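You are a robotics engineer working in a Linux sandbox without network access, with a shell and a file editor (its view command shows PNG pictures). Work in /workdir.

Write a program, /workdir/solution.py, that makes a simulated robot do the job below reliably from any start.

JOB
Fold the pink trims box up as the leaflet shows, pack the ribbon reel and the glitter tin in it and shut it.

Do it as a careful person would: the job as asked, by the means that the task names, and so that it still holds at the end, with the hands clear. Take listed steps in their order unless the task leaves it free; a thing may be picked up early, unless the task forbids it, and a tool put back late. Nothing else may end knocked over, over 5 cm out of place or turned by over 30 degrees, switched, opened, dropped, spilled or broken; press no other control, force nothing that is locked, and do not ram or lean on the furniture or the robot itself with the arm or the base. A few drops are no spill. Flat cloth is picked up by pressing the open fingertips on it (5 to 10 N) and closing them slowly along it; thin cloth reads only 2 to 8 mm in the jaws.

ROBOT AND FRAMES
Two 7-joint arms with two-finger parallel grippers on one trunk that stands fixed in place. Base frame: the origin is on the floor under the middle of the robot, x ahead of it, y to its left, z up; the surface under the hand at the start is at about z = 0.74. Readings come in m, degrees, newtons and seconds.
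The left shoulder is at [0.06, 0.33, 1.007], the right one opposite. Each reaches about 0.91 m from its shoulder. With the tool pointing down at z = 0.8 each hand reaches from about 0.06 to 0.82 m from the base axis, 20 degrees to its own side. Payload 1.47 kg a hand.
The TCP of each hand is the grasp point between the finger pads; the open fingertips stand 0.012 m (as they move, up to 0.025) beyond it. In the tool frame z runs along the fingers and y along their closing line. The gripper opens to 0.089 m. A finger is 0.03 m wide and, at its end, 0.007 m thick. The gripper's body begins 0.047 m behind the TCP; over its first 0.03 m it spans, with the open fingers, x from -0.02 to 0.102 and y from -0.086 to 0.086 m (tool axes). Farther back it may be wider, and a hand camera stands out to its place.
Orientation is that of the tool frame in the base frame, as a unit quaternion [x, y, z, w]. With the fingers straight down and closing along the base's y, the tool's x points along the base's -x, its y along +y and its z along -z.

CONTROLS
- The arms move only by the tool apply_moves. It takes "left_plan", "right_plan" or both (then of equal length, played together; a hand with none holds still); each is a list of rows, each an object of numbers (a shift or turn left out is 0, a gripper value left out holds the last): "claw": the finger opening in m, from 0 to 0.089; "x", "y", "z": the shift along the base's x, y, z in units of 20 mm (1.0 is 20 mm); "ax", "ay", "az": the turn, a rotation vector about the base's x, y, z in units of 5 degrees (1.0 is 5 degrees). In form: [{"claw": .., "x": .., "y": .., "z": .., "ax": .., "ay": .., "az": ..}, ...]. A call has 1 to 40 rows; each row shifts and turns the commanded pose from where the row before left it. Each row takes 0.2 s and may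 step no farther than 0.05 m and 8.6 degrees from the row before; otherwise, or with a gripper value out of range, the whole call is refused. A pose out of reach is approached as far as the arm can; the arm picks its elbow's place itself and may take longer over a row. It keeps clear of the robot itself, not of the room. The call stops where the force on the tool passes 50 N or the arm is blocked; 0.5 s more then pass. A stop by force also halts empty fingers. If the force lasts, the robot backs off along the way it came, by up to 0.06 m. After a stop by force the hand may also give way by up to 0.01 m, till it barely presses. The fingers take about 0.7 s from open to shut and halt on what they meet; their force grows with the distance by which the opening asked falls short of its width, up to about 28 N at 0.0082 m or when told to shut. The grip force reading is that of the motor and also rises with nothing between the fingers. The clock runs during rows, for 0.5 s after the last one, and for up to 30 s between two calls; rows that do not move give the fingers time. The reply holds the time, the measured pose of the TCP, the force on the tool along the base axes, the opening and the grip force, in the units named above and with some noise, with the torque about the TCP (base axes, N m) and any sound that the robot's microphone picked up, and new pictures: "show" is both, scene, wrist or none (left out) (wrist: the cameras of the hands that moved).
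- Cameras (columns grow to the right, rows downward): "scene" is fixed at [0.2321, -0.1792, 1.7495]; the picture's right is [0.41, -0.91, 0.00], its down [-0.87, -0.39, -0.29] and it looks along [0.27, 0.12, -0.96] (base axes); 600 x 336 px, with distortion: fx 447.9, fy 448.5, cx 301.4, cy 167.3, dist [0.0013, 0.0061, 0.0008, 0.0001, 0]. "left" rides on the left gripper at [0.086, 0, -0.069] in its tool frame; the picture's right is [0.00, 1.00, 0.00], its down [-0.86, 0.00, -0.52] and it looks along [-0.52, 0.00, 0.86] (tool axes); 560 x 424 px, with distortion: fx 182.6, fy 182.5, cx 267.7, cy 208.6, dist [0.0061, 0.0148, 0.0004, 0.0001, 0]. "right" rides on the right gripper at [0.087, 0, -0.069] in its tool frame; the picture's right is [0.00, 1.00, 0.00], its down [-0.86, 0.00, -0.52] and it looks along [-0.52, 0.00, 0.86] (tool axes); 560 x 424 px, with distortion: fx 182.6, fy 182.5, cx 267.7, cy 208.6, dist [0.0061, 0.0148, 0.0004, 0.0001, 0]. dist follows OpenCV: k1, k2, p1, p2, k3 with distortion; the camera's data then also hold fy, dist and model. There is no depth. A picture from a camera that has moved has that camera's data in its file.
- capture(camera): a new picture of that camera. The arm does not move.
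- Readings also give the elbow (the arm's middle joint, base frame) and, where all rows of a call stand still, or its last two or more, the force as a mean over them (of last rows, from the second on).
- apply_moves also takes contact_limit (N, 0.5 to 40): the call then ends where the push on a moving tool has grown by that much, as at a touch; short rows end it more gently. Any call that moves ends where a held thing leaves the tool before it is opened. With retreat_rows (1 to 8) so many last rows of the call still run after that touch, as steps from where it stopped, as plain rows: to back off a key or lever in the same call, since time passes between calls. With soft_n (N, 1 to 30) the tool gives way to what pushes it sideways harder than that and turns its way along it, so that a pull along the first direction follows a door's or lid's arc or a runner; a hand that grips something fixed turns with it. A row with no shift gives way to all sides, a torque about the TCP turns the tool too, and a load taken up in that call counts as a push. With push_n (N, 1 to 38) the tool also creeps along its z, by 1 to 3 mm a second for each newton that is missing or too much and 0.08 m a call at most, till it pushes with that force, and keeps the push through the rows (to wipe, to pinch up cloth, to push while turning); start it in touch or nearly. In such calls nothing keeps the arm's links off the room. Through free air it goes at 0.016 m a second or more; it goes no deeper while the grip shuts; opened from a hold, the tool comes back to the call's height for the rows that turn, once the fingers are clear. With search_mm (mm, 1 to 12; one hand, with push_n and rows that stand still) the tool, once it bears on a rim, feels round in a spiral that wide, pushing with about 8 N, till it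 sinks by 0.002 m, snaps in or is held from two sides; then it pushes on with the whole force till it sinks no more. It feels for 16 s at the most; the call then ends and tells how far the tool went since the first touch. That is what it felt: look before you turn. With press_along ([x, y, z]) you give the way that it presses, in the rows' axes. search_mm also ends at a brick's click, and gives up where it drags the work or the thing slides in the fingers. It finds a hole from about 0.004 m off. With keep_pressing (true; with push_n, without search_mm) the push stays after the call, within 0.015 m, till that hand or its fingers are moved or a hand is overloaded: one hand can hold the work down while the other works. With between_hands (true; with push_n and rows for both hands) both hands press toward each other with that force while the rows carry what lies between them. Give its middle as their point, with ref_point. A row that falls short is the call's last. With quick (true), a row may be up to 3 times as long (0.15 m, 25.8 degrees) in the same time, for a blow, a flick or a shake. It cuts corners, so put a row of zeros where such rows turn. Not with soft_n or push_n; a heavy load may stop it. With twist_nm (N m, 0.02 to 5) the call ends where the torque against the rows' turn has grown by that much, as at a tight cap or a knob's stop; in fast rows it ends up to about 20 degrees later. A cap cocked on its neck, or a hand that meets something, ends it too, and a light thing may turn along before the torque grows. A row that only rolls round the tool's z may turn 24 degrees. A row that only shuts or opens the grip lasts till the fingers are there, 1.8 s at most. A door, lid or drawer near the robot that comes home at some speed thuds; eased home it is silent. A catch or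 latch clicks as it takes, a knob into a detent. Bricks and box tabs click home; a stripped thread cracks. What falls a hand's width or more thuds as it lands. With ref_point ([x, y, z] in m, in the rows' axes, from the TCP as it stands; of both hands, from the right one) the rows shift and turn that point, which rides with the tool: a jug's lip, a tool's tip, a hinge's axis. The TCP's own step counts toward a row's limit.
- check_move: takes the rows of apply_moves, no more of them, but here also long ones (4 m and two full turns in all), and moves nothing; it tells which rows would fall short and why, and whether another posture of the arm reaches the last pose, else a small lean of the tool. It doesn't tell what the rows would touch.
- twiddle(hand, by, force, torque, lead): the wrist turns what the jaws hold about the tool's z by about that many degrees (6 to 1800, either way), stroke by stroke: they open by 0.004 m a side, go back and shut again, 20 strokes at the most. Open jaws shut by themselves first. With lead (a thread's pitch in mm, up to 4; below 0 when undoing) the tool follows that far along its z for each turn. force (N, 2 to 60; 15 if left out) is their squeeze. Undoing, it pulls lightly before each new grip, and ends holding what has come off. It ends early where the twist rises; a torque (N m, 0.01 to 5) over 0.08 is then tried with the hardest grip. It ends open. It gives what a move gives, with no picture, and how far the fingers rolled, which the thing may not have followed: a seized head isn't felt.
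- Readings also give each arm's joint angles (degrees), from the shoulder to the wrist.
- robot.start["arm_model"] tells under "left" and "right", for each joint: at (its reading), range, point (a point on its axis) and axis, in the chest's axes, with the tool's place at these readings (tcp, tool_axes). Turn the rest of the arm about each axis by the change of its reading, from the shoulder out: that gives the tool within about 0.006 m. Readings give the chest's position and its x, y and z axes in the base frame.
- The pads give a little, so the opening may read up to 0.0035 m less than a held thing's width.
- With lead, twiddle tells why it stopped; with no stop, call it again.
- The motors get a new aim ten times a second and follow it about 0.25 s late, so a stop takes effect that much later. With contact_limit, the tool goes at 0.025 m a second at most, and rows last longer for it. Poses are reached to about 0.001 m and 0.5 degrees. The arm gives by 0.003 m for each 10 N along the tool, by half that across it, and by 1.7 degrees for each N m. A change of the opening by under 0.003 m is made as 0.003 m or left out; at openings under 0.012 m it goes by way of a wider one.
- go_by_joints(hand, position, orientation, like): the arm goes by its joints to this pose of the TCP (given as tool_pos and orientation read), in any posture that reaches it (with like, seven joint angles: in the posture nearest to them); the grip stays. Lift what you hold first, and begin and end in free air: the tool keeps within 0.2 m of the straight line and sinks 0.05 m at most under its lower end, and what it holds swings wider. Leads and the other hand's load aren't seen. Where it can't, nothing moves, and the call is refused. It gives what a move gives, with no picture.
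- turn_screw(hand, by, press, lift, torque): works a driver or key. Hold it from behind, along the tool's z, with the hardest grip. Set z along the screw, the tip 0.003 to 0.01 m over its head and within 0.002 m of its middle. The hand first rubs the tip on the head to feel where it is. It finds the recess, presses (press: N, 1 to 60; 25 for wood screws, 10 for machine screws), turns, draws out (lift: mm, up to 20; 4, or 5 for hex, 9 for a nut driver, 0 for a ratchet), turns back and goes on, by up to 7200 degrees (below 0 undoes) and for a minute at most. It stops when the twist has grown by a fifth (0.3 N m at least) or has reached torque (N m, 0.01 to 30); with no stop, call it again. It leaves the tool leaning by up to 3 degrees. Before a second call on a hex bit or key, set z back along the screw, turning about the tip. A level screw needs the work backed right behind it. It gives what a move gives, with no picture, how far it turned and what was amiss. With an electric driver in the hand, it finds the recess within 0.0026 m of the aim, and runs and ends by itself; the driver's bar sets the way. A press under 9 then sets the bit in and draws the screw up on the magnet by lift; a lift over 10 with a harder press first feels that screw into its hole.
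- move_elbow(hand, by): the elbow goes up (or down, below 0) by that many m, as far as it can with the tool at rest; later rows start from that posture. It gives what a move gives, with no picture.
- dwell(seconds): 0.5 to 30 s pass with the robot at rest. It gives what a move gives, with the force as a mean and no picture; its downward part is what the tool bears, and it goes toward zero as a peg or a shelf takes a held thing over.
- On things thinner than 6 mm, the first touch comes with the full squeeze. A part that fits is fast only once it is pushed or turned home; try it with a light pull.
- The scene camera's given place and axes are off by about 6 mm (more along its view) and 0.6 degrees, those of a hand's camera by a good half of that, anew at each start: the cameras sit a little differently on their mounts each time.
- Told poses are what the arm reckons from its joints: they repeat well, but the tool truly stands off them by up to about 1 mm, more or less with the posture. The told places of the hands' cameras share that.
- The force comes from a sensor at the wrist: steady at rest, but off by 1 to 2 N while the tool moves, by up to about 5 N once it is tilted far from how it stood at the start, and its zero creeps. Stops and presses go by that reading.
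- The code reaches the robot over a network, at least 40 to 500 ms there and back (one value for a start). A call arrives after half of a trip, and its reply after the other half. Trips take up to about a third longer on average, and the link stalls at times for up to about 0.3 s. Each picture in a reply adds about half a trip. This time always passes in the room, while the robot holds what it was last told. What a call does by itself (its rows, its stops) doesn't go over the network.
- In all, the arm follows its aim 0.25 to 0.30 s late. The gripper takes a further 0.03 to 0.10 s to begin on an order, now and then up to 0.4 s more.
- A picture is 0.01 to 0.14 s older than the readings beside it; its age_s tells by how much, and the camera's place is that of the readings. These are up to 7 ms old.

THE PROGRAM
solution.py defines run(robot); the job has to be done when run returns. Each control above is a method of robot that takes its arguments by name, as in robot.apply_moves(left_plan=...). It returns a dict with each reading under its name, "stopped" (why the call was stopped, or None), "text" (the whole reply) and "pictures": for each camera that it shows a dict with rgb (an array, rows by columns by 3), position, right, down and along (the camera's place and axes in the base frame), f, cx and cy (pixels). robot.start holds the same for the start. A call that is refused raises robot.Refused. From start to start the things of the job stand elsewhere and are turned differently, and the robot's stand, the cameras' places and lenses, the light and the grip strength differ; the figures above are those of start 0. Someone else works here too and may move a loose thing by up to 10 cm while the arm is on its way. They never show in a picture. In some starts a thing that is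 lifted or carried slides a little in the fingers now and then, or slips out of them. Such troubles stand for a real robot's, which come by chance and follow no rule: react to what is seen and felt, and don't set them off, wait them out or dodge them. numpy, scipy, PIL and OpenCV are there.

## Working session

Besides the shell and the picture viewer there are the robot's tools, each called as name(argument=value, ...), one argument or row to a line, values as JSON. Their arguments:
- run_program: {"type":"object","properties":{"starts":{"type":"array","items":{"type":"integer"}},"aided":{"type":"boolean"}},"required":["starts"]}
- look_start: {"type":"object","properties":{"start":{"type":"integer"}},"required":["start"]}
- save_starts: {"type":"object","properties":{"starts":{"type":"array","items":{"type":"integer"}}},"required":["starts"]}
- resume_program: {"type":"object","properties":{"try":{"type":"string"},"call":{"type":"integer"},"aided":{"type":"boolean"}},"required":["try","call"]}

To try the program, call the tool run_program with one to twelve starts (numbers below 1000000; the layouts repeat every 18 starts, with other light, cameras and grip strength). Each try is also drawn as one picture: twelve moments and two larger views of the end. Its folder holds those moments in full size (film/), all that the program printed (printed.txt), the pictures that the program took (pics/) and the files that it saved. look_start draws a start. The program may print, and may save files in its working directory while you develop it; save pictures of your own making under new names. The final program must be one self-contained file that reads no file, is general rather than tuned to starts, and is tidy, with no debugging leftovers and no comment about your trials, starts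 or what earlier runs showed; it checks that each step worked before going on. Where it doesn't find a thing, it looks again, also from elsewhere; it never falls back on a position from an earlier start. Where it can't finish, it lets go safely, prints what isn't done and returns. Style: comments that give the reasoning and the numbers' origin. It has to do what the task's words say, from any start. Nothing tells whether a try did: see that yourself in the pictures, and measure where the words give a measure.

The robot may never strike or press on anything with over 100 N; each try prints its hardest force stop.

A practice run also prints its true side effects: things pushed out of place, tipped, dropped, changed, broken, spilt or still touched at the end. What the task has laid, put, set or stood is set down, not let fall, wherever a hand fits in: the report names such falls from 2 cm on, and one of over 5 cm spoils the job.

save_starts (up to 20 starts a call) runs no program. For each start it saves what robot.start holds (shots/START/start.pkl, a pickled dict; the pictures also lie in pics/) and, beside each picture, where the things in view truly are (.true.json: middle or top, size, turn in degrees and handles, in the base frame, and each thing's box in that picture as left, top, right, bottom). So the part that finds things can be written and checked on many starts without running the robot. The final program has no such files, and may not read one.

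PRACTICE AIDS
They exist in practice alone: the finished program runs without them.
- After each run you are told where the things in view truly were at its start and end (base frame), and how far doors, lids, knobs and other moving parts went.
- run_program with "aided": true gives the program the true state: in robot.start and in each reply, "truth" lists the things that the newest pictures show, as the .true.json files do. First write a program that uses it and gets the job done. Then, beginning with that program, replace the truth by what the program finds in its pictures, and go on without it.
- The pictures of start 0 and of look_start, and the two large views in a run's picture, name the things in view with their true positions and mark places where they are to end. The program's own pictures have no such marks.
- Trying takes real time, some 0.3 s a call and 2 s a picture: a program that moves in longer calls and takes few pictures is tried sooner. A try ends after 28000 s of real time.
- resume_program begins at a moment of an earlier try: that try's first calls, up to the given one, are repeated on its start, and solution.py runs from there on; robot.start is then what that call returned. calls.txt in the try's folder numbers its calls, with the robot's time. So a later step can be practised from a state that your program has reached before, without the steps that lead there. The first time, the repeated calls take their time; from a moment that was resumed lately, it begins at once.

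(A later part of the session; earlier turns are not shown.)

run_program(
  starts=[1,3,5,6,7,8,9,11,12,13,16,17],
  aided=true,
)

```text
start 1: the program ran to its end; ended at 1068 s after 446 calls; force stops 0; side effects: none; picture: runs/063_start1/film.png
truly, at the start (base frame, m): pink trims box middle [0.593, -0.159, 0.741], turned 144.0 degrees; ribbon reel middle [0.617, 0.14, 0.755], turned 53.0 degrees; pink trims box inside top [0.592, -0.16, 0.743], turned 144.0 degrees; glitter tin middle [0.545, 0.194, 0.754], turned 53.0 degrees; pink trims box right lid wing middle [0.393, -0.253, 0.741], turned to 0.0 degrees (shut 90.0, open 0.0); pink trims box right back ear middle [0.441, -0.169, 0.741], turned to 0.0 degrees (shut 90.0, open 0.0); pink trims box lid middle [0.481, -0.314, 0.741], turned to -0.0 degrees (shut 90.0, open 0.0); pink trims box back wall middle [0.536, -0.238, 0.741], turned to -0.0 degrees (shut 90.0, open 0.0); ribbon board middle [0.581, 0.167, 0.743], turned 53.0 degrees; pink trims box right side middle [0.498, -0.089, 0.741], turned to -0.0 degrees (shut 90.0, open 0.0); pink trims box lid flap middle [0.429, -0.385, 0.741], turned to 0.0 degrees (shut 90.0, open 0.0); pink trims box left lid wing middle [0.566, -0.379, 0.741], turned to 0.0 degrees (shut 90.0, open 0.0); pink trims box right front ear middle [0.555, -0.011, 0.741], turned to -0.0 degrees (shut 90.0, open 0.0); pink trims box left back ear middle [0.632, -0.307, 0.741], turned to 0.0 degrees (shut 90.0, open 0.0); pink trims box front wall middle [0.651, -0.079, 0.741], turned to -0.0 degrees (shut 90.0, open 0.0); pink trims box left side middle [0.689, -0.228, 0.741], turned to -0.0 degrees (shut 90.0, open 0.0)
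truly, at the end (base frame, m): pink trims box middle [0.589, -0.022, 0.741], turned -161.0 degrees; ribbon board middle [0.581, 0.167, 0.743], turned 53.0 degrees; pink trims box wall top middle [0.567, 0.043, 0.795], turned to 81.1 degrees (shut 90.0, open 0.0)
truly, parts that move: pink trims box right lid wing turns from 90 (shut) to 0 (open) degrees: 0 at the start, 0 to 172 on the way, 98.5 at the end; pink trims box right back ear turns from 90 (shut) to 0 (open) degrees: 0 at the start, 0 to 151.2 on the way, 89.5 at the end; pink trims box lid turns from 90 (shut) to 0 (open) degrees: -0 at the start, -0.1 to 94.1 on the way, 94.1 at the end; pink trims box back wall turns from 90 (shut) to 0 (open) degrees: -0 at the start, -0.2 to 90.5 on the way, 87.8 at the end; pink trims box right side turns from 90 (shut) to 0 (open) degrees: -0 at the start, -0 to 127.3 on the way, 89.6 at the end; pink trims box lid flap turns from 90 (shut) to 0 (open) degrees: 0 at the start, 0 to 129.5 on the way, 85.7 at the end; pink trims box left lid wing turns from 90 (shut) to 0 (open) degrees: 0 at the start, 0 to 172 on the way, 98.5 at the end; pink trims box right front ear turns from 90 (shut) to 0 (open) degrees: -0 at the start, -0 to 137.5 on the way, 89.6 at the end
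The box is folded, packed and shut.

start 3: the program ran to its end; ended at 952 s after 434 calls; force stops 0; side effects: none; picture: runs/063_start3/film.png
truly, at the start (base frame, m): pink trims box middle [0.529, -0.085, 0.741], turned -147.0 degrees; ribbon reel middle [0.619, 0.218, 0.755], turned 68.0 degrees; pink trims box inside top [0.53, -0.086, 0.743], turned -147.0 degrees; glitter tin middle [0.535, 0.252, 0.754], turned 68.0 degrees; pink trims box right side middle [0.429, -0.149, 0.741], turned to -0.0 degrees (shut 90.0, open 0.0); pink trims box right back ear middle [0.482, -0.231, 0.741], turned to 0.0 degrees (shut 90.0, open 0.0); pink trims box right front ear middle [0.377, -0.066, 0.741], turned to -0.0 degrees (shut 90.0, open 0.0); pink trims box back wall middle [0.582, -0.168, 0.741], turned to -0.0 degrees (shut 90.0, open 0.0); pink trims box front wall middle [0.476, -0.002, 0.741], turned to -0.0 degrees (shut 90.0, open 0.0); pink trims box wall top middle [0.46, 0.023, 0.741], turned to -0.0 degrees (shut 90.0, open 0.0); pink trims box right lid wing middle [0.544, -0.306, 0.741], turned to 0.0 degrees (shut 90.0, open 0.0); pink trims box inner wall middle [0.444, 0.048, 0.741], turned to -0.0 degrees (shut 90.0, open 0.0); pink trims box lid middle [0.632, -0.246, 0.741], turned to 0.0 degrees (shut 90.0, open 0.0); pink trims box left side middle [0.628, -0.021, 0.741], turned to -0.0 degrees (shut 90.0, open 0.0); pink trims box left back ear middle [0.681, -0.103, 0.741], turned to 0.0 degrees (shut 90.0, open 0.0); ribbon board middle [0.577, 0.235, 0.743], turned 68.0 degrees
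truly, at the end (base frame, m): pink trims box middle [0.526, 0.039, 0.741], turned -161.0 degrees; pink trims box wall top middle [0.503, 0.103, 0.795], turned to 82.6 degrees (shut 90.0, open 0.0); pink trims box front wall middle [0.502, 0.106, 0.768], turned to 89.5 degrees (shut 90.0, open 0.0); ribbon board middle [0.577, 0.235, 0.743], turned 68.0 degrees; pink trims box inner wall middle [0.504, 0.1, 0.769], turned to 96.5 degrees (shut 90.0, open 0.0); pink trims box lid flap middle [0.506, 0.095, 0.772], turned to 87.1 degrees (shut 90.0, open 0.0); pink trims box right side middle [0.439, 0.008, 0.768], turned to 89.5 degrees (shut 90.0, open 0.0); pink trims box lid middle [0.528, 0.032, 0.794], turned to 92.6 degrees (shut 90.0, open 0.0)
truly, parts that move: pink trims box right side turns from 90 (shut) to 0 (open) degrees: -0 at the start, -0 to 130.6 on the way, 89.5 at the end; pink trims box right back ear turns from 90 (shut) to 0 (open) degrees: 0 at the start, 0 to 142.4 on the way, 89.5 at the end; pink trims box right front ear turns from 90 (shut) to 0 (open) degrees: -0 at the start, -0 to 137.1 on the way, 89.6 at the end; pink trims box back wall turns from 90 (shut) to 0 (open) degrees: -0 at the start, -1 to 90.5 on the way, 87.7 at the end; pink trims box front wall turns from 90 (shut) to 0 (open) degrees: -0 at the start, -0 to 89.9 on the way, 89.5 at the end; pink trims box wall top turns from 90 (shut) to 0 (open) degrees: -0 at the start, -0 to 96.6 on the way, 82.6 at the end; pink trims box right lid wing turns from 90 (shut) to 0 (open) degrees: 0 at the start, 0 to 172 on the way, 98.1 at the end; pink trims box inner wall turns from 90 (shut) to 0 (open) degrees: -0 at the start, -0 to 108.7 on the way, 96.5 at the end
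The box is folded, packed and shut.

start 5: the program ran to its end; ended at 1130 s after 455 calls; force stops 0; side effects: none; picture: runs/063_start5/film.png
truly, at the start (base frame, m): pink trims box middle [0.46, -0.197, 0.741], turned -34.0 degrees; ribbon reel middle [0.433, 0.257, 0.755], turned -150.0 degrees; pink trims box inside top [0.461, -0.196, 0.743], turned -34.0 degrees; glitter tin middle [0.478, 0.179, 0.754], turned -150.0 degrees; pink trims box right side middle [0.558, -0.263, 0.741], turned to -0.0 degrees (shut 90.0, open 0.0); pink trims box right back ear middle [0.613, -0.182, 0.741], turned to 0.0 degrees (shut 90.0, open 0.0); pink trims box back wall middle [0.515, -0.116, 0.741], turned to -0.0 degrees (shut 90.0, open 0.0); pink trims box right front ear middle [0.503, -0.344, 0.741], turned to -0.0 degrees (shut 90.0, open 0.0); pink trims box front wall middle [0.405, -0.278, 0.741], turned to -0.0 degrees (shut 90.0, open 0.0); pink trims box right lid wing middle [0.658, -0.096, 0.741], turned to 0.0 degrees (shut 90.0, open 0.0); pink trims box lid middle [0.567, -0.039, 0.741], turned to 0.0 degrees (shut 90.0, open 0.0); ribbon board middle [0.456, 0.218, 0.743], turned -150.0 degrees; pink trims box wall top middle [0.388, -0.303, 0.741], turned to -0.0 degrees (shut 90.0, open 0.0); pink trims box left side middle [0.362, -0.131, 0.741], turned to -0.0 degrees (shut 90.0, open 0.0); pink trims box left back ear middle [0.417, -0.05, 0.741], turned to 0.0 degrees (shut 90.0, open 0.0); pink trims box inner wall middle [0.372, -0.328, 0.741], turned to 0.0 degrees (shut 90.0, open 0.0)
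truly, at the end (base frame, m): pink trims box middle [0.448, -0.117, 0.741], turned -39.0 degrees; ribbon board middle [0.456, 0.218, 0.743], turned -150.0 degrees
truly, parts that move: pink trims box right side turns from 90 (shut) to 0 (open) degrees: -0 at the start, -0 to 130.5 on the way, 89.6 at the end; pink trims box right back ear turns from 90 (shut) to 0 (open) degrees: 0 at the start, 0 to 150.4 on the way, 89.5 at the end; pink trims box back wall turns from 90 (shut) to 0 (open) degrees: -0 at the start, -0.3 to 90.5 on the way, 87.7 at the end; pink trims box right front ear turns from 90 (shut) to 0 (open) degrees: -0 at the start, -0 to 138.2 on the way, 89.6 at the end; pink trims box front wall turns from 90 (shut) to 0 (open) degrees: -0 at the start, -0 to 90 on the way, 89.5 at the end; pink trims box right lid wing turns from 90 (shut) to 0 (open) degrees: 0 at the start, 0 to 172 on the way, 98.8 at the end; pink trims box lid turns from 90 (shut) to 0 (open) degrees: 0 at the start, -0.1 to 93.7 on the way, 93.7 at the end; pink trims box wall top turns from 90 (shut) to 0 (open) degrees: -0 at the start, -0 to 97 on the way, 81.6 at the end
The box is folded, packed and shut.

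start 6: the program ran to its end; ended at 1220 s after 484 calls; force stops 0; side effects: none; picture: runs/063_start6/film.png
truly, at the start (base frame, m): pink trims box middle [0.525, -0.113, 0.741], turned -157.0 degrees; ribbon reel middle [0.597, 0.185, 0.755], turned 18.0 degrees; pink trims box inside top [0.525, -0.115, 0.743], turned -157.0 degrees; glitter tin middle [0.569, 0.271, 0.754], turned 18.0 degrees; ribbon board middle [0.583, 0.228, 0.743], turned 18.0 degrees; pink trims box inner wall middle [0.464, 0.032, 0.741], turned to -0.0 degrees (shut 90.0, open 0.0); pink trims box right front ear middle [0.378, -0.069, 0.741], turned to -0.0 degrees (shut 90.0, open 0.0); pink trims box right side middle [0.416, -0.159, 0.741], turned to -0.0 degrees (shut 90.0, open 0.0); pink trims box wall top middle [0.475, 0.005, 0.741], turned to -0.0 degrees (shut 90.0, open 0.0); pink trims box left front ear middle [0.596, 0.022, 0.741], turned to -0.0 degrees (shut 90.0, open 0.0); pink trims box front wall middle [0.487, -0.023, 0.741], turned to -0.0 degrees (shut 90.0, open 0.0); pink trims box right back ear middle [0.454, -0.249, 0.741], turned to 0.0 degrees (shut 90.0, open 0.0); pink trims box back wall middle [0.563, -0.204, 0.741], turned to -0.0 degrees (shut 90.0, open 0.0); pink trims box right lid wing middle [0.501, -0.334, 0.741], turned to 0.0 degrees (shut 90.0, open 0.0); pink trims box left side middle [0.634, -0.068, 0.741], turned to -0.0 degrees (shut 90.0, open 0.0); pink trims box lid middle [0.599, -0.29, 0.741], turned to 0.0 degrees (shut 90.0, open 0.0)
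truly, at the end (base frame, m): pink trims box middle [0.526, -0.01, 0.741], turned -180.0 degrees; ribbon board middle [0.583, 0.228, 0.743], turned 18.0 degrees; pink trims box wall top middle [0.526, 0.059, 0.795], turned to 81.6 degrees (shut 90.0, open 0.0); pink trims box front wall middle [0.526, 0.062, 0.768], turned to 89.5 degrees (shut 90.0, open 0.0); pink trims box inner wall middle [0.526, 0.055, 0.769], turned to 97.6 degrees (shut 90.0, open 0.0); pink trims box right side middle [0.434, -0.01, 0.768], turned to 89.7 degrees (shut 90.0, open 0.0)
truly, parts that move: pink trims box inner wall turns from 90 (shut) to 0 (open) degrees: -0 at the start, -0 to 108.8 on the way, 97.6 at the end; pink trims box right front ear turns from 90 (shut) to 0 (open) degrees: -0 at the start, -0 to 143.8 on the way, 89.6 at the end; pink trims box right side turns from 90 (shut) to 0 (open) degrees: -0 at the start, -0 to 128.5 on the way, 89.7 at the end; pink trims box wall top turns from 90 (shut) to 0 (open) degrees: -0 at the start, -0 to 97.2 on the way, 81.6 at the end; pink trims box left front ear turns from 90 (shut) to 0 (open) degrees: -0 at the start, -0 to 142 on the way, 89.6 at the end; pink trims box front wall turns from 90 (shut) to 0 (open) degrees: -0 at the start, -0 to 89.9 on the way, 89.5 at the end; pink trims box right back ear turns from 90 (shut) to 0 (open) degrees: 0 at the start, 0 to 153.4 on the way, 89.5 at the end; pink trims box back wall turns from 90 (shut) to 0 (open) degrees: -0 at the start, -0.3 to 90.5 on the way, 87.8 at the end
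While trying to roll the inner wall over: the holding hand met something on its way down.
While trying to shut the lid: the right hand was stopped: out of reach.
The box is folded, packed and shut.

start 7: the program ran to its end; ended at 935 s after 417 calls; force stops 0; side effects: none; picture: runs/063_start7/film.png
truly, at the start (base frame, m): pink trims box middle [0.526, -0.184, 0.741], turned -178.0 degrees; ribbon reel middle [0.478, 0.13, 0.755], turned 138.0 degrees; pink trims box inside top [0.526, -0.186, 0.743], turned -178.0 degrees; glitter tin middle [0.418, 0.063, 0.754], turned 138.0 degrees; ribbon board middle [0.448, 0.096, 0.743], turned 138.0 degrees; pink trims box right side middle [0.408, -0.188, 0.741], turned to -0.0 degrees (shut 90.0, open 0.0); pink trims box right back ear middle [0.412, -0.286, 0.741], turned to 0.0 degrees (shut 90.0, open 0.0); pink trims box right front ear middle [0.405, -0.091, 0.741], turned to -0.0 degrees (shut 90.0, open 0.0); pink trims box inner wall middle [0.521, -0.027, 0.741], turned to -0.0 degrees (shut 90.0, open 0.0); pink trims box back wall middle [0.53, -0.282, 0.741], turned to -0.0 degrees (shut 90.0, open 0.0); pink trims box front wall middle [0.523, -0.086, 0.741], turned to -0.0 degrees (shut 90.0, open 0.0); pink trims box wall top middle [0.522, -0.056, 0.741], turned to -0.0 degrees (shut 90.0, open 0.0); pink trims box right lid wing middle [0.426, -0.382, 0.741], turned to 0.0 degrees (shut 90.0, open 0.0); pink trims box lid middle [0.533, -0.375, 0.741], turned to 0.0 degrees (shut 90.0, open 0.0); pink trims box left side middle [0.644, -0.18, 0.741], turned to -0.0 degrees (shut 90.0, open 0.0); pink trims box left back ear middle [0.648, -0.277, 0.741], turned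 to 0.0 degrees (shut 90.0, open 0.0)
truly, at the end (base frame, m): ribbon board middle [0.448, 0.096, 0.743], turned 138.0 degrees; pink trims box wall top middle [0.47, -0.013, 0.795], turned to 82.0 degrees (shut 90.0, open 0.0)
truly, parts that move: pink trims box right side turns from 90 (shut) to 0 (open) degrees: -0 at the start, -0 to 129.4 on the way, 89.6 at the end; pink trims box right back ear turns from 90 (shut) to 0 (open) degrees: 0 at the start, 0 to 151.7 on the way, 89.5 at the end; pink trims box right front ear turns from 90 (shut) to 0 (open) degrees: -0 at the start, -0 to 139.1 on the way, 89.6 at the end; pink trims box inner wall turns from 90 (shut) to 0 (open) degrees: -0 at the start, -0 to 108.6 on the way, 97.1 at the end; pink trims box back wall turns from 90 (shut) to 0 (open) degrees: -0 at the start, -0.2 to 90.5 on the way, 87.8 at the end; pink trims box front wall turns from 90 (shut) to 0 (open) degrees: -0 at the start, -0 to 89.9 on the way, 89.5 at the end; pink trims box wall top turns from 90 (shut) to 0 (open) degrees: -0 at the start, -0 to 97 on the way, 82 at the end; pink trims box right lid wing turns from 90 (shut) to 0 (open) degrees: 0 at the start, 0 to 172 on the way, 97.9 at the end
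The box is folded, packed and shut.

start 8: the program ran to its end; ended at 1405 s after 584 calls; force stops 0; side effects: none; picture: runs/063_start8/film.png
truly, at the start (base frame, m): pink trims box middle [0.345, -0.152, 0.741], turned 174.0 degrees; ribbon reel middle [0.325, 0.138, 0.755], turned 4.0 degrees; pink trims box inside top [0.345, -0.153, 0.743], turned 174.0 degrees; glitter tin middle [0.319, 0.228, 0.754], turned 4.0 degrees; ribbon board middle [0.322, 0.183, 0.743], turned 4.0 degrees; pink trims box front wall middle [0.356, -0.054, 0.741], turned to -0.0 degrees (shut 90.0, open 0.0); pink trims box wall top middle [0.359, -0.024, 0.741], turned to -0.0 degrees (shut 90.0, open 0.0); pink trims box left front ear middle [0.473, -0.068, 0.741], turned to -0.0 degrees (shut 90.0, open 0.0); pink trims box left side middle [0.463, -0.165, 0.741], turned to -0.0 degrees (shut 90.0, open 0.0); pink trims box inner wall middle [0.362, 0.005, 0.741], turned to -0.0 degrees (shut 90.0, open 0.0); pink trims box back wall middle [0.334, -0.249, 0.741], turned to -0.0 degrees (shut 90.0, open 0.0); pink trims box right front ear middle [0.238, -0.042, 0.741], turned to -0.0 degrees (shut 90.0, open 0.0); pink trims box right side middle [0.228, -0.139, 0.741], turned to -0.0 degrees (shut 90.0, open 0.0); pink trims box left back ear middle [0.452, -0.261, 0.741], turned to 0.0 degrees (shut 90.0, open 0.0); pink trims box right back ear middle [0.217, -0.236, 0.741], turned to 0.0 degrees (shut 90.0, open 0.0); pink trims box lid middle [0.324, -0.342, 0.741], turned to 0.0 degrees (shut 90.0, open 0.0)
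truly, at the end (base frame, m): pink trims box middle [0.448, 0.0, 0.741], turned 179.0 degrees; ribbon reel middle [0.412, -0.003, 0.752], turned 6.0 degrees; pink trims box inside top [0.448, -0.002, 0.743], turned 179.0 degrees; glitter tin middle [0.487, -0.004, 0.751], turned 3.0 degrees; ribbon board middle [0.322, 0.183, 0.743], turned 4.0 degrees; pink trims box wall top middle [0.449, 0.068, 0.795], turned to 82.8 degrees (shut 90.0, open 0.0); pink trims box front wall middle [0.449, 0.071, 0.768], turned to 89.5 degrees (shut 90.0, open 0.0); pink trims box inner wall middle [0.449, 0.064, 0.769], turned to 96.3 degrees (shut 90.0, open 0.0); pink trims box lid flap middle [0.446, -0.245, 0.818], turned to 75.8 degrees (shut 90.0, open 0.0); pink trims box right side middle [0.357, 0.001, 0.768], turned to 89.7 degrees (shut 90.0, open 0.0); pink trims box right lid wing middle [0.363, -0.181, 0.79], turned to 98.8 degrees (shut 90.0, open 0.0)
truly, parts that move: pink trims box front wall turns from 90 (shut) to 0 (open) degrees: -0 at the start, -0 to 90 on the way, 89.5 at the end; pink trims box wall top turns from 90 (shut) to 0 (open) degrees: -0 at the start, -0 to 96.9 on the way, 82.8 at the end; pink trims box left front ear turns from 90 (shut) to 0 (open) degrees: -0 at the start, -0 to 137.9 on the way, 89.6 at the end; pink trims box left side turns from 90 (shut) to 0 (open) degrees: -0 at the start, -0 to 130 on the way, 88.8 at the end; pink trims box inner wall turns from 90 (shut) to 0 (open) degrees: -0 at the start, -0 to 109.3 on the way, 96.3 at the end; pink trims box back wall turns from 90 (shut) to 0 (open) degrees: -0 at the start, -0.3 to 4.3 on the way, 4.2 at the end; pink trims box right front ear turns from 90 (shut) to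 0 (open) degrees: -0 at the start, -0 to 145.7 on the way, 89.6 at the end; pink trims box right side turns from 90 (shut) to 0 (open) degrees: -0 at the start, -0 to 129.1 on the way, 89.7 at the end
While trying to fold up the left side: the finger found no edge to lift.
While trying to roll the inner wall over: the holding hand met something on its way down.
While trying to shut the lid: the right hand was stopped: out of reach.
While trying to shut the lid: the right hand was stopped: out of reach.
While trying to shut the lid: the right hand was stopped: out of reach.
Stopped: dev stop. Not done: shut the lid.

start 9: the program ran to its end; ended at 1085 s after 488 calls; force stops 0; side effects: none; picture: runs/063_start9/film.png
truly, at the start (base frame, m): pink trims box middle [0.664, -0.196, 0.741], turned 168.0 degrees; ribbon reel middle [0.541, 0.086, 0.755], turned 130.0 degrees; pink trims box inside top [0.663, -0.198, 0.743], turned 168.0 degrees; glitter tin middle [0.472, 0.028, 0.754], turned 130.0 degrees; pink trims box right back ear middle [0.528, -0.267, 0.741], turned to 0.0 degrees (shut 90.0, open 0.0); pink trims box right lid wing middle [0.518, -0.364, 0.741], turned to 0.0 degrees (shut 90.0, open 0.0); pink trims box right side middle [0.548, -0.171, 0.741], turned to -0.0 degrees (shut 90.0, open 0.0); pink trims box back wall middle [0.643, -0.292, 0.741], turned to -0.0 degrees (shut 90.0, open 0.0); pink trims box lid middle [0.624, -0.383, 0.741], turned to 0.0 degrees (shut 90.0, open 0.0); ribbon board middle [0.507, 0.057, 0.743], turned 130.0 degrees; pink trims box lid flap middle [0.605, -0.47, 0.741], turned to 0.0 degrees (shut 90.0, open 0.0); pink trims box right front ear middle [0.569, -0.076, 0.741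], turned to -0.0 degrees (shut 90.0, open 0.0); pink trims box left lid wing middle [0.727, -0.409, 0.741], turned to 0.0 degrees (shut 90.0, open 0.0); pink trims box left back ear middle [0.759, -0.316, 0.741], turned to 0.0 degrees (shut 90.0, open 0.0); pink trims box front wall middle [0.685, -0.1, 0.741], turned to -0.0 degrees (shut 90.0, open 0.0); pink trims box left side middle [0.779, -0.221, 0.741], turned to -0.0 degrees (shut 90.0, open 0.0)
truly, at the end (base frame, m): ribbon board middle [0.507, 0.058, 0.743], turned 130.0 degrees
truly, parts that move: pink trims box right back ear turns from 90 (shut) to 0 (open) degrees: 0 at the start, 0 to 153.9 on the way, 89.5 at the end; pink trims box right lid wing turns from 90 (shut) to 0 (open) degrees: 0 at the start, 0 to 172 on the way, 98.1 at the end; pink trims box right side turns from 90 (shut) to 0 (open) degrees: -0 at the start, -0 to 129.8 on the way, 89.6 at the end; pink trims box back wall turns from 90 (shut) to 0 (open) degrees: -0 at the start, -0.3 to 90.5 on the way, 87.7 at the end; pink trims box lid turns from 90 (shut) to 0 (open) degrees: 0 at the start, -0.1 to 93.6 on the way, 93.6 at the end; pink trims box lid flap turns from 90 (shut) to 0 (open) degrees: 0 at the start, 0 to 130 on the way, 86.2 at the end; pink trims box right front ear turns from 90 (shut) to 0 (open) degrees: -0 at the start, -0 to 138.9 on the way, 89.6 at the end; pink trims box left lid wing turns from 90 (shut) to 0 (open) degrees: 0 at the start, 0 to 172 on the way, 98.2 at the end
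While trying to fold up a side: no posture of the arms reaches there.
The box is folded, packed and shut.

start 11: the program ran to its end; ended at 1232 s after 513 calls; force stops 0; side effects: none; picture: runs/063_start11/film.png
truly, at the start (base frame, m): pink trims box middle [0.605, -0.119, 0.741], turned -169.0 degrees; ribbon reel middle [0.497, 0.221, 0.755], turned -174.0 degrees; pink trims box inside top [0.605, -0.121, 0.743], turned -169.0 degrees; glitter tin middle [0.506, 0.131, 0.754], turned -174.0 degrees; pink trims box right side middle [0.489, -0.142, 0.741], turned to -0.0 degrees (shut 90.0, open 0.0); pink trims box right front ear middle [0.47, -0.046, 0.741], turned to -0.0 degrees (shut 90.0, open 0.0); pink trims box right back ear middle [0.508, -0.238, 0.741], turned to 0.0 degrees (shut 90.0, open 0.0); ribbon board middle [0.501, 0.176, 0.743], turned -174.0 degrees; pink trims box front wall middle [0.586, -0.022, 0.741], turned to -0.0 degrees (shut 90.0, open 0.0); pink trims box back wall middle [0.624, -0.215, 0.741], turned to -0.0 degrees (shut 90.0, open 0.0); pink trims box wall top middle [0.58, 0.007, 0.741], turned to -0.0 degrees (shut 90.0, open 0.0); pink trims box right lid wing middle [0.538, -0.331, 0.741], turned to 0.0 degrees (shut 90.0, open 0.0); pink trims box inner wall middle [0.574, 0.036, 0.741], turned to 0.0 degrees (shut 90.0, open 0.0); pink trims box lid middle [0.643, -0.306, 0.741], turned to 0.0 degrees (shut 90.0, open 0.0); pink trims box left side middle [0.721, -0.096, 0.741], turned to -0.0 degrees (shut 90.0, open 0.0); pink trims box left front ear middle [0.701, 0.0, 0.741], turned to -0.0 degrees (shut 90.0, open 0.0)
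truly, at the end (base frame, m): ribbon board middle [0.501, 0.176, 0.743], turned -174.0 degrees
truly, parts that move: pink trims box right side turns from 90 (shut) to 0 (open) degrees: -0 at the start, -0 to 128.2 on the way, 89.5 at the end; pink trims box right front ear turns from 90 (shut) to 0 (open) degrees: -0 at the start, -0 to 137.5 on the way, 89.6 at the end; pink trims box right back ear turns from 90 (shut) to 0 (open) degrees: 0 at the start, 0 to 144.4 on the way, 89.5 at the end; pink trims box front wall turns from 90 (shut) to 0 (open) degrees: -0 at the start, -0 to 89.9 on the way, 89.5 at the end; pink trims box back wall turns from 90 (shut) to 0 (open) degrees: -0 at the start, -0.9 to 90.5 on the way, 87.7 at the end; pink trims box wall top turns from 90 (shut) to 0 (open) degrees: -0 at the start, -0 to 88.5 on the way, 81.3 at the end; pink trims box right lid wing turns from 90 (shut) to 0 (open) degrees: 0 at the start, 0 to 172 on the way, 98.7 at the end; pink trims box inner wall turns from 90 (shut) to 0 (open) degrees: 0 at the start, 0 to 108.7 on the way, 97.8 at the end
While trying to fold up a side: the finger found no edge to lift.
While trying to fold up a side: no posture of the arms reaches there.
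The box is folded, packed and shut.

start 12: the program ran to its end; ended at 1039 s after 420 calls; force stops 0; side effects: none; picture: runs/063_start12/film.png
truly, at the start (base frame, m): pink trims box middle [0.426, -0.142, 0.741], turned 175.0 degrees; ribbon reel middle [0.437, 0.113, 0.755], turned -11.0 degrees; pink trims box inside top [0.426, -0.144, 0.743], turned 175.0 degrees; glitter tin middle [0.454, 0.202, 0.754], turned -11.0 degrees; pink trims box back wall middle [0.418, -0.24, 0.741], turned to -0.0 degrees (shut 90.0, open 0.0); pink trims box left side middle [0.544, -0.152, 0.741], turned to -0.0 degrees (shut 90.0, open 0.0); pink trims box front wall middle [0.434, -0.044, 0.741], turned to -0.0 degrees (shut 90.0, open 0.0); pink trims box right side middle [0.308, -0.133, 0.741], turned to -0.0 degrees (shut 90.0, open 0.0); pink trims box wall top middle [0.437, -0.015, 0.741], turned to -0.0 degrees (shut 90.0, open 0.0); pink trims box left back ear middle [0.536, -0.249, 0.741], turned to 0.0 degrees (shut 90.0, open 0.0); pink trims box left front ear middle [0.552, -0.055, 0.741], turned to -0.0 degrees (shut 90.0, open 0.0); pink trims box right back ear middle [0.3, -0.23, 0.741], turned to 0.0 degrees (shut 90.0, open 0.0); pink trims box inner wall middle [0.439, 0.015, 0.741], turned to 0.0 degrees (shut 90.0, open 0.0); pink trims box right front ear middle [0.317, -0.035, 0.741], turned to -0.0 degrees (shut 90.0, open 0.0); ribbon board middle [0.445, 0.158, 0.743], turned -11.0 degrees; trims box leaflet middle [0.712, -0.208, 0.873], turned -104.0 degrees
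truly, at the end (base frame, m): ribbon board middle [0.444, 0.171, 0.743], turned -9.0 degrees; pink trims box wall top middle [0.447, 0.071, 0.795], turned to 83.5 degrees (shut 90.0, open 0.0); pink trims box front wall middle [0.447, 0.074, 0.768], turned to 89.5 degrees (shut 90.0, open 0.0); pink trims box inner wall middle [0.447, 0.067, 0.769], turned to 95.7 degrees (shut 90.0, open 0.0); pink trims box lid flap middle [0.447, 0.063, 0.771], turned to 87.0 degrees (shut 90.0, open 0.0); pink trims box right side middle [0.355, 0.003, 0.768], turned to 89.6 degrees (shut 90.0, open 0.0); pink trims box right lid wing middle [0.363, -0.001, 0.774], turned to 99.0 degrees (shut 90.0, open 0.0); pink trims box lid middle [0.446, -0.005, 0.794], turned to 92.7 degrees (shut 90.0, open 0.0)
truly, parts that move: pink trims box back wall turns from 90 (shut) to 0 (open) degrees: -0 at the start, -0.2 to 90.5 on the way, 87.7 at the end; pink trims box left side turns from 90 (shut) to 0 (open) degrees: -0 at the start, -0 to 129.3 on the way, 89.5 at the end; pink trims box front wall turns from 90 (shut) to 0 (open) degrees: -0 at the start, -0 to 89.9 on the way, 89.5 at the end; pink trims box right side turns from 90 (shut) to 0 (open) degrees: -0 at the start, -0 to 129.6 on the way, 89.6 at the end; pink trims box wall top turns from 90 (shut) to 0 (open) degrees: -0 at the start, -0 to 97 on the way, 83.5 at the end; pink trims box left back ear turns from 90 (shut) to 0 (open) degrees: 0 at the start, 0 to 153.1 on the way, 89.5 at the end; pink trims box left front ear turns from 90 (shut) to 0 (open) degrees: -0 at the start, -0 to 137.3 on the way, 89.6 at the end; pink trims box right back ear turns from 90 (shut) to 0 (open) degrees: 0 at the start, 0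 to 148.8 on the way, 89.5 at the end
The box is folded, packed and shut.

start 13: the program ran to its end; ended at 1089 s after 462 calls; force stops 0; side effects: none; picture: runs/063_start13/film.png
truly, at the start (base frame, m): pink trims box middle [0.448, -0.21, 0.741], turned 174.0 degrees; ribbon reel middle [0.542, 0.099, 0.755], turned 43.0 degrees; pink trims box inside top [0.448, -0.212, 0.743], turned 174.0 degrees; glitter tin middle [0.48, 0.165, 0.754], turned 43.0 degrees; ribbon board middle [0.511, 0.132, 0.743], turned 43.0 degrees; pink trims box right back ear middle [0.32, -0.293, 0.741], turned to 0.0 degrees (shut 90.0, open 0.0); pink trims box back wall middle [0.437, -0.308, 0.741], turned to -0.0 degrees (shut 90.0, open 0.0); pink trims box right side middle [0.331, -0.197, 0.741], turned to -0.0 degrees (shut 90.0, open 0.0); pink trims box right lid wing middle [0.32, -0.391, 0.741], turned to 0.0 degrees (shut 90.0, open 0.0); pink trims box lid middle [0.427, -0.4, 0.741], turned to 0.0 degrees (shut 90.0, open 0.0); pink trims box inner wall middle [0.466, -0.053, 0.741], turned to 0.0 degrees (shut 90.0, open 0.0); pink trims box right front ear middle [0.342, -0.1, 0.741], turned to -0.0 degrees (shut 90.0, open 0.0); pink trims box front wall middle [0.459, -0.112, 0.741], turned to -0.0 degrees (shut 90.0, open 0.0); pink trims box left back ear middle [0.554, -0.32, 0.741], turned to 0.0 degrees (shut 90.0, open 0.0); pink trims box wall top middle [0.463, -0.083, 0.741], turned to -0.0 degrees (shut 90.0, open 0.0); pink trims box left side middle [0.566, -0.223, 0.741], turned to -0.0 degrees (shut 90.0, open 0.0)
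truly, at the end (base frame, m): pink trims box middle [0.449, -0.05, 0.741], turned 179.0 degrees; ribbon board middle [0.511, 0.132, 0.743], turned 43.0 degrees; pink trims box wall top middle [0.45, 0.019, 0.795], turned to 82.5 degrees (shut 90.0, open 0.0); pink trims box front wall middle [0.45, 0.022, 0.768], turned to 89.5 degrees (shut 90.0, open 0.0); pink trims box inner wall middle [0.45, 0.015, 0.769], turned to 96.6 degrees (shut 90.0, open 0.0); pink trims box lid flap middle [0.449, 0.011, 0.769], turned to 85.9 degrees (shut 90.0, open 0.0)
truly, parts that move: pink trims box right back ear turns from 90 (shut) to 0 (open) degrees: 0 at the start, 0 to 151 on the way, 89.5 at the end; pink trims box back wall turns from 90 (shut) to 0 (open) degrees: -0 at the start, -0.2 to 90.5 on the way, 87.7 at the end; pink trims box right side turns from 90 (shut) to 0 (open) degrees: -0 at the start, -0 to 129.1 on the way, 89.6 at the end; pink trims box right lid wing turns from 90 (shut) to 0 (open) degrees: 0 at the start, 0 to 172 on the way, 98.5 at the end; pink trims box lid turns from 90 (shut) to 0 (open) degrees: 0 at the start, -0.1 to 93.9 on the way, 93.9 at the end; pink trims box inner wall turns from 90 (shut) to 0 (open) degrees: 0 at the start, 0 to 109.6 on the way, 96.6 at the end; pink trims box right front ear turns from 90 (shut) to 0 (open) degrees: -0 at the start, -0 to 138.3 on the way, 89.6 at the end; pink trims box front wall turns from 90 (shut) to 0 (open) degrees: -0 at the start, -0 to 90 on the way, 89.5 at the end
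While trying to roll the inner wall over: the holding hand met something on its way down.
The box is folded, packed and shut.

start 16: the program ran to its end; ended at 1116 s after 479 calls; force stops 0; side effects: none; picture: runs/063_start16/film.png
truly, at the start (base frame, m): pink trims box middle [0.576, -0.258, 0.741], turned -178.0 degrees; ribbon reel middle [0.553, 0.108, 0.755], turned -177.0 degrees; pink trims box inside top [0.576, -0.26, 0.743], turned -178.0 degrees; glitter tin middle [0.558, 0.018, 0.754], turned -177.0 degrees; pink trims box right back ear middle [0.461, -0.359, 0.741], turned to 0.0 degrees (shut 90.0, open 0.0); ribbon board middle [0.556, 0.063, 0.743], turned -177.0 degrees; pink trims box right lid wing middle [0.475, -0.456, 0.741], turned to 0.0 degrees (shut 90.0, open 0.0); pink trims box right side middle [0.458, -0.262, 0.741], turned to -0.0 degrees (shut 90.0, open 0.0); pink trims box back wall middle [0.579, -0.356, 0.741], turned to -0.0 degrees (shut 90.0, open 0.0); pink trims box lid middle [0.582, -0.449, 0.741], turned to 0.0 degrees (shut 90.0, open 0.0); pink trims box right front ear middle [0.455, -0.164, 0.741], turned to -0.0 degrees (shut 90.0, open 0.0); pink trims box inner wall middle [0.571, -0.101, 0.741], turned to -0.0 degrees (shut 90.0, open 0.0); pink trims box lid flap middle [0.584, -0.538, 0.741], turned to 0.0 degrees (shut 90.0, open 0.0); pink trims box wall top middle [0.572, -0.13, 0.741], turned to -0.0 degrees (shut 90.0, open 0.0); pink trims box front wall middle [0.573, -0.16, 0.741], turned to -0.0 degrees (shut 90.0, open 0.0); pink trims box left back ear middle [0.697, -0.352, 0.741], turned to 0.0 degrees (shut 90.0, open 0.0)
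truly, at the end (base frame, m): pink trims box middle [0.581, -0.142, 0.741], turned 159.0 degrees
truly, parts that move: pink trims box right back ear turns from 90 (shut) to 0 (open) degrees: 0 at the start, 0 to 153 on the way, 89.5 at the end; pink trims box right lid wing turns from 90 (shut) to 0 (open) degrees: 0 at the start, 0 to 172 on the way, 98.3 at the end; pink trims box right side turns from 90 (shut) to 0 (open) degrees: -0 at the start, -0 to 129.6 on the way, 89.7 at the end; pink trims box back wall turns from 90 (shut) to 0 (open) degrees: -0 at the start, -0.2 to 90.5 on the way, 87.8 at the end; pink trims box lid turns from 90 (shut) to 0 (open) degrees: 0 at the start, -0.1 to 94.3 on the way, 94.3 at the end; pink trims box right front ear turns from 90 (shut) to 0 (open) degrees: -0 at the start, -0 to 143.6 on the way, 89.6 at the end; pink trims box inner wall turns from 90 (shut) to 0 (open) degrees: -0 at the start, -0 to 108.3 on the way, 97.9 at the end; pink trims box lid flap turns from 90 (shut) to 0 (open) degrees: 0 at the start, 0 to 129.3 on the way, 85.5 at the end
The box is folded, packed and shut.

start 17: the program ran to its end; ended at 940 s after 431 calls; force stops 0; side effects: none; picture: runs/063_start17/film.png
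truly, at the start (base frame, m): pink trims box middle [0.339, -0.089, 0.741], turned 174.0 degrees; ribbon reel middle [0.481, 0.186, 0.755], turned 104.0 degrees; pink trims box inside top [0.339, -0.09, 0.743], turned 174.0 degrees; glitter tin middle [0.393, 0.165, 0.754], turned 104.0 degrees; pink trims box left side middle [0.457, -0.101, 0.741], turned to -0.0 degrees (shut 90.0, open 0.0); pink trims box left front ear middle [0.467, -0.004, 0.741], turned to -0.0 degrees (shut 90.0, open 0.0); pink trims box left back ear middle [0.446, -0.198, 0.741], turned to 0.0 degrees (shut 90.0, open 0.0); ribbon board middle [0.437, 0.175, 0.743], turned 104.0 degrees; pink trims box front wall middle [0.349, 0.009, 0.741], turned to -0.0 degrees (shut 90.0, open 0.0); pink trims box back wall middle [0.329, -0.186, 0.741], turned to -0.0 degrees (shut 90.0, open 0.0); pink trims box wall top middle [0.353, 0.039, 0.741], turned to -0.0 degrees (shut 90.0, open 0.0); pink trims box inner wall middle [0.356, 0.068, 0.741], turned to -0.0 degrees (shut 90.0, open 0.0); trims box leaflet middle [0.72, -0.001, 0.873], turned -75.0 degrees; pink trims box left lid wing middle [0.425, -0.293, 0.741], turned to 0.0 degrees (shut 90.0, open 0.0); pink trims box lid middle [0.319, -0.279, 0.741], turned to 0.0 degrees (shut 90.0, open 0.0); pink trims box right side middle [0.222, -0.076, 0.741], turned to -0.0 degrees (shut 90.0, open 0.0)
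truly, at the end (base frame, m): ribbon board middle [0.437, 0.175, 0.743], turned 104.0 degrees; pink trims box wall top middle [0.429, 0.101, 0.795], turned to 82.4 degrees (shut 90.0, open 0.0); pink trims box front wall middle [0.429, 0.104, 0.768], turned to 89.5 degrees (shut 90.0, open 0.0); pink trims box inner wall middle [0.429, 0.097, 0.769], turned to 96.8 degrees (shut 90.0, open 0.0); pink trims box right side middle [0.337, 0.033, 0.768], turned to 89.7 degrees (shut 90.0, open 0.0); pink trims box right lid wing middle [0.344, 0.028, 0.771], turned to 98.1 degrees (shut 90.0, open 0.0); pink trims box lid middle [0.429, 0.025, 0.791], turned to 94.9 degrees (shut 90.0, open 0.0); pink trims box left lid wing middle [0.513, 0.027, 0.771], turned to 98.2 degrees (shut 90.0, open 0.0); pink trims box left side middle [0.52, 0.031, 0.768], turned to 89.7 degrees (shut 90.0, open 0.0)
truly, parts that move: pink trims box left side turns from 90 (shut) to 0 (open) degrees: -0 at the start, -0 to 130 on the way, 89.7 at the end; pink trims box left front ear turns from 90 (shut) to 0 (open) degrees: -0 at the start, -0 to 138.4 on the way, 89.6 at the end; pink trims box left back ear turns from 90 (shut) to 0 (open) degrees: 0 at the start, 0 to 151.1 on the way, 89.5 at the end; pink trims box front wall turns from 90 (shut) to 0 (open) degrees: -0 at the start, -0 to 89.9 on the way, 89.5 at the end; pink trims box back wall turns from 90 (shut) to 0 (open) degrees: -0 at the start, -0.2 to 90.5 on the way, 87.8 at the end; pink trims box wall top turns from 90 (shut) to 0 (open) degrees: -0 at the start, -0 to 96.2 on the way, 82.4 at the end; pink trims box inner wall turns from 90 (shut) to 0 (open) degrees: -0 at the start, -0 to 108.7 on the way, 96.8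 at the end; pink trims box left lid wing turns from 90 (shut) to 0 (open) degrees: 0 at the start, 0 to 172 on the way, 98.2 at the end
The box is folded, packed and shut.
```

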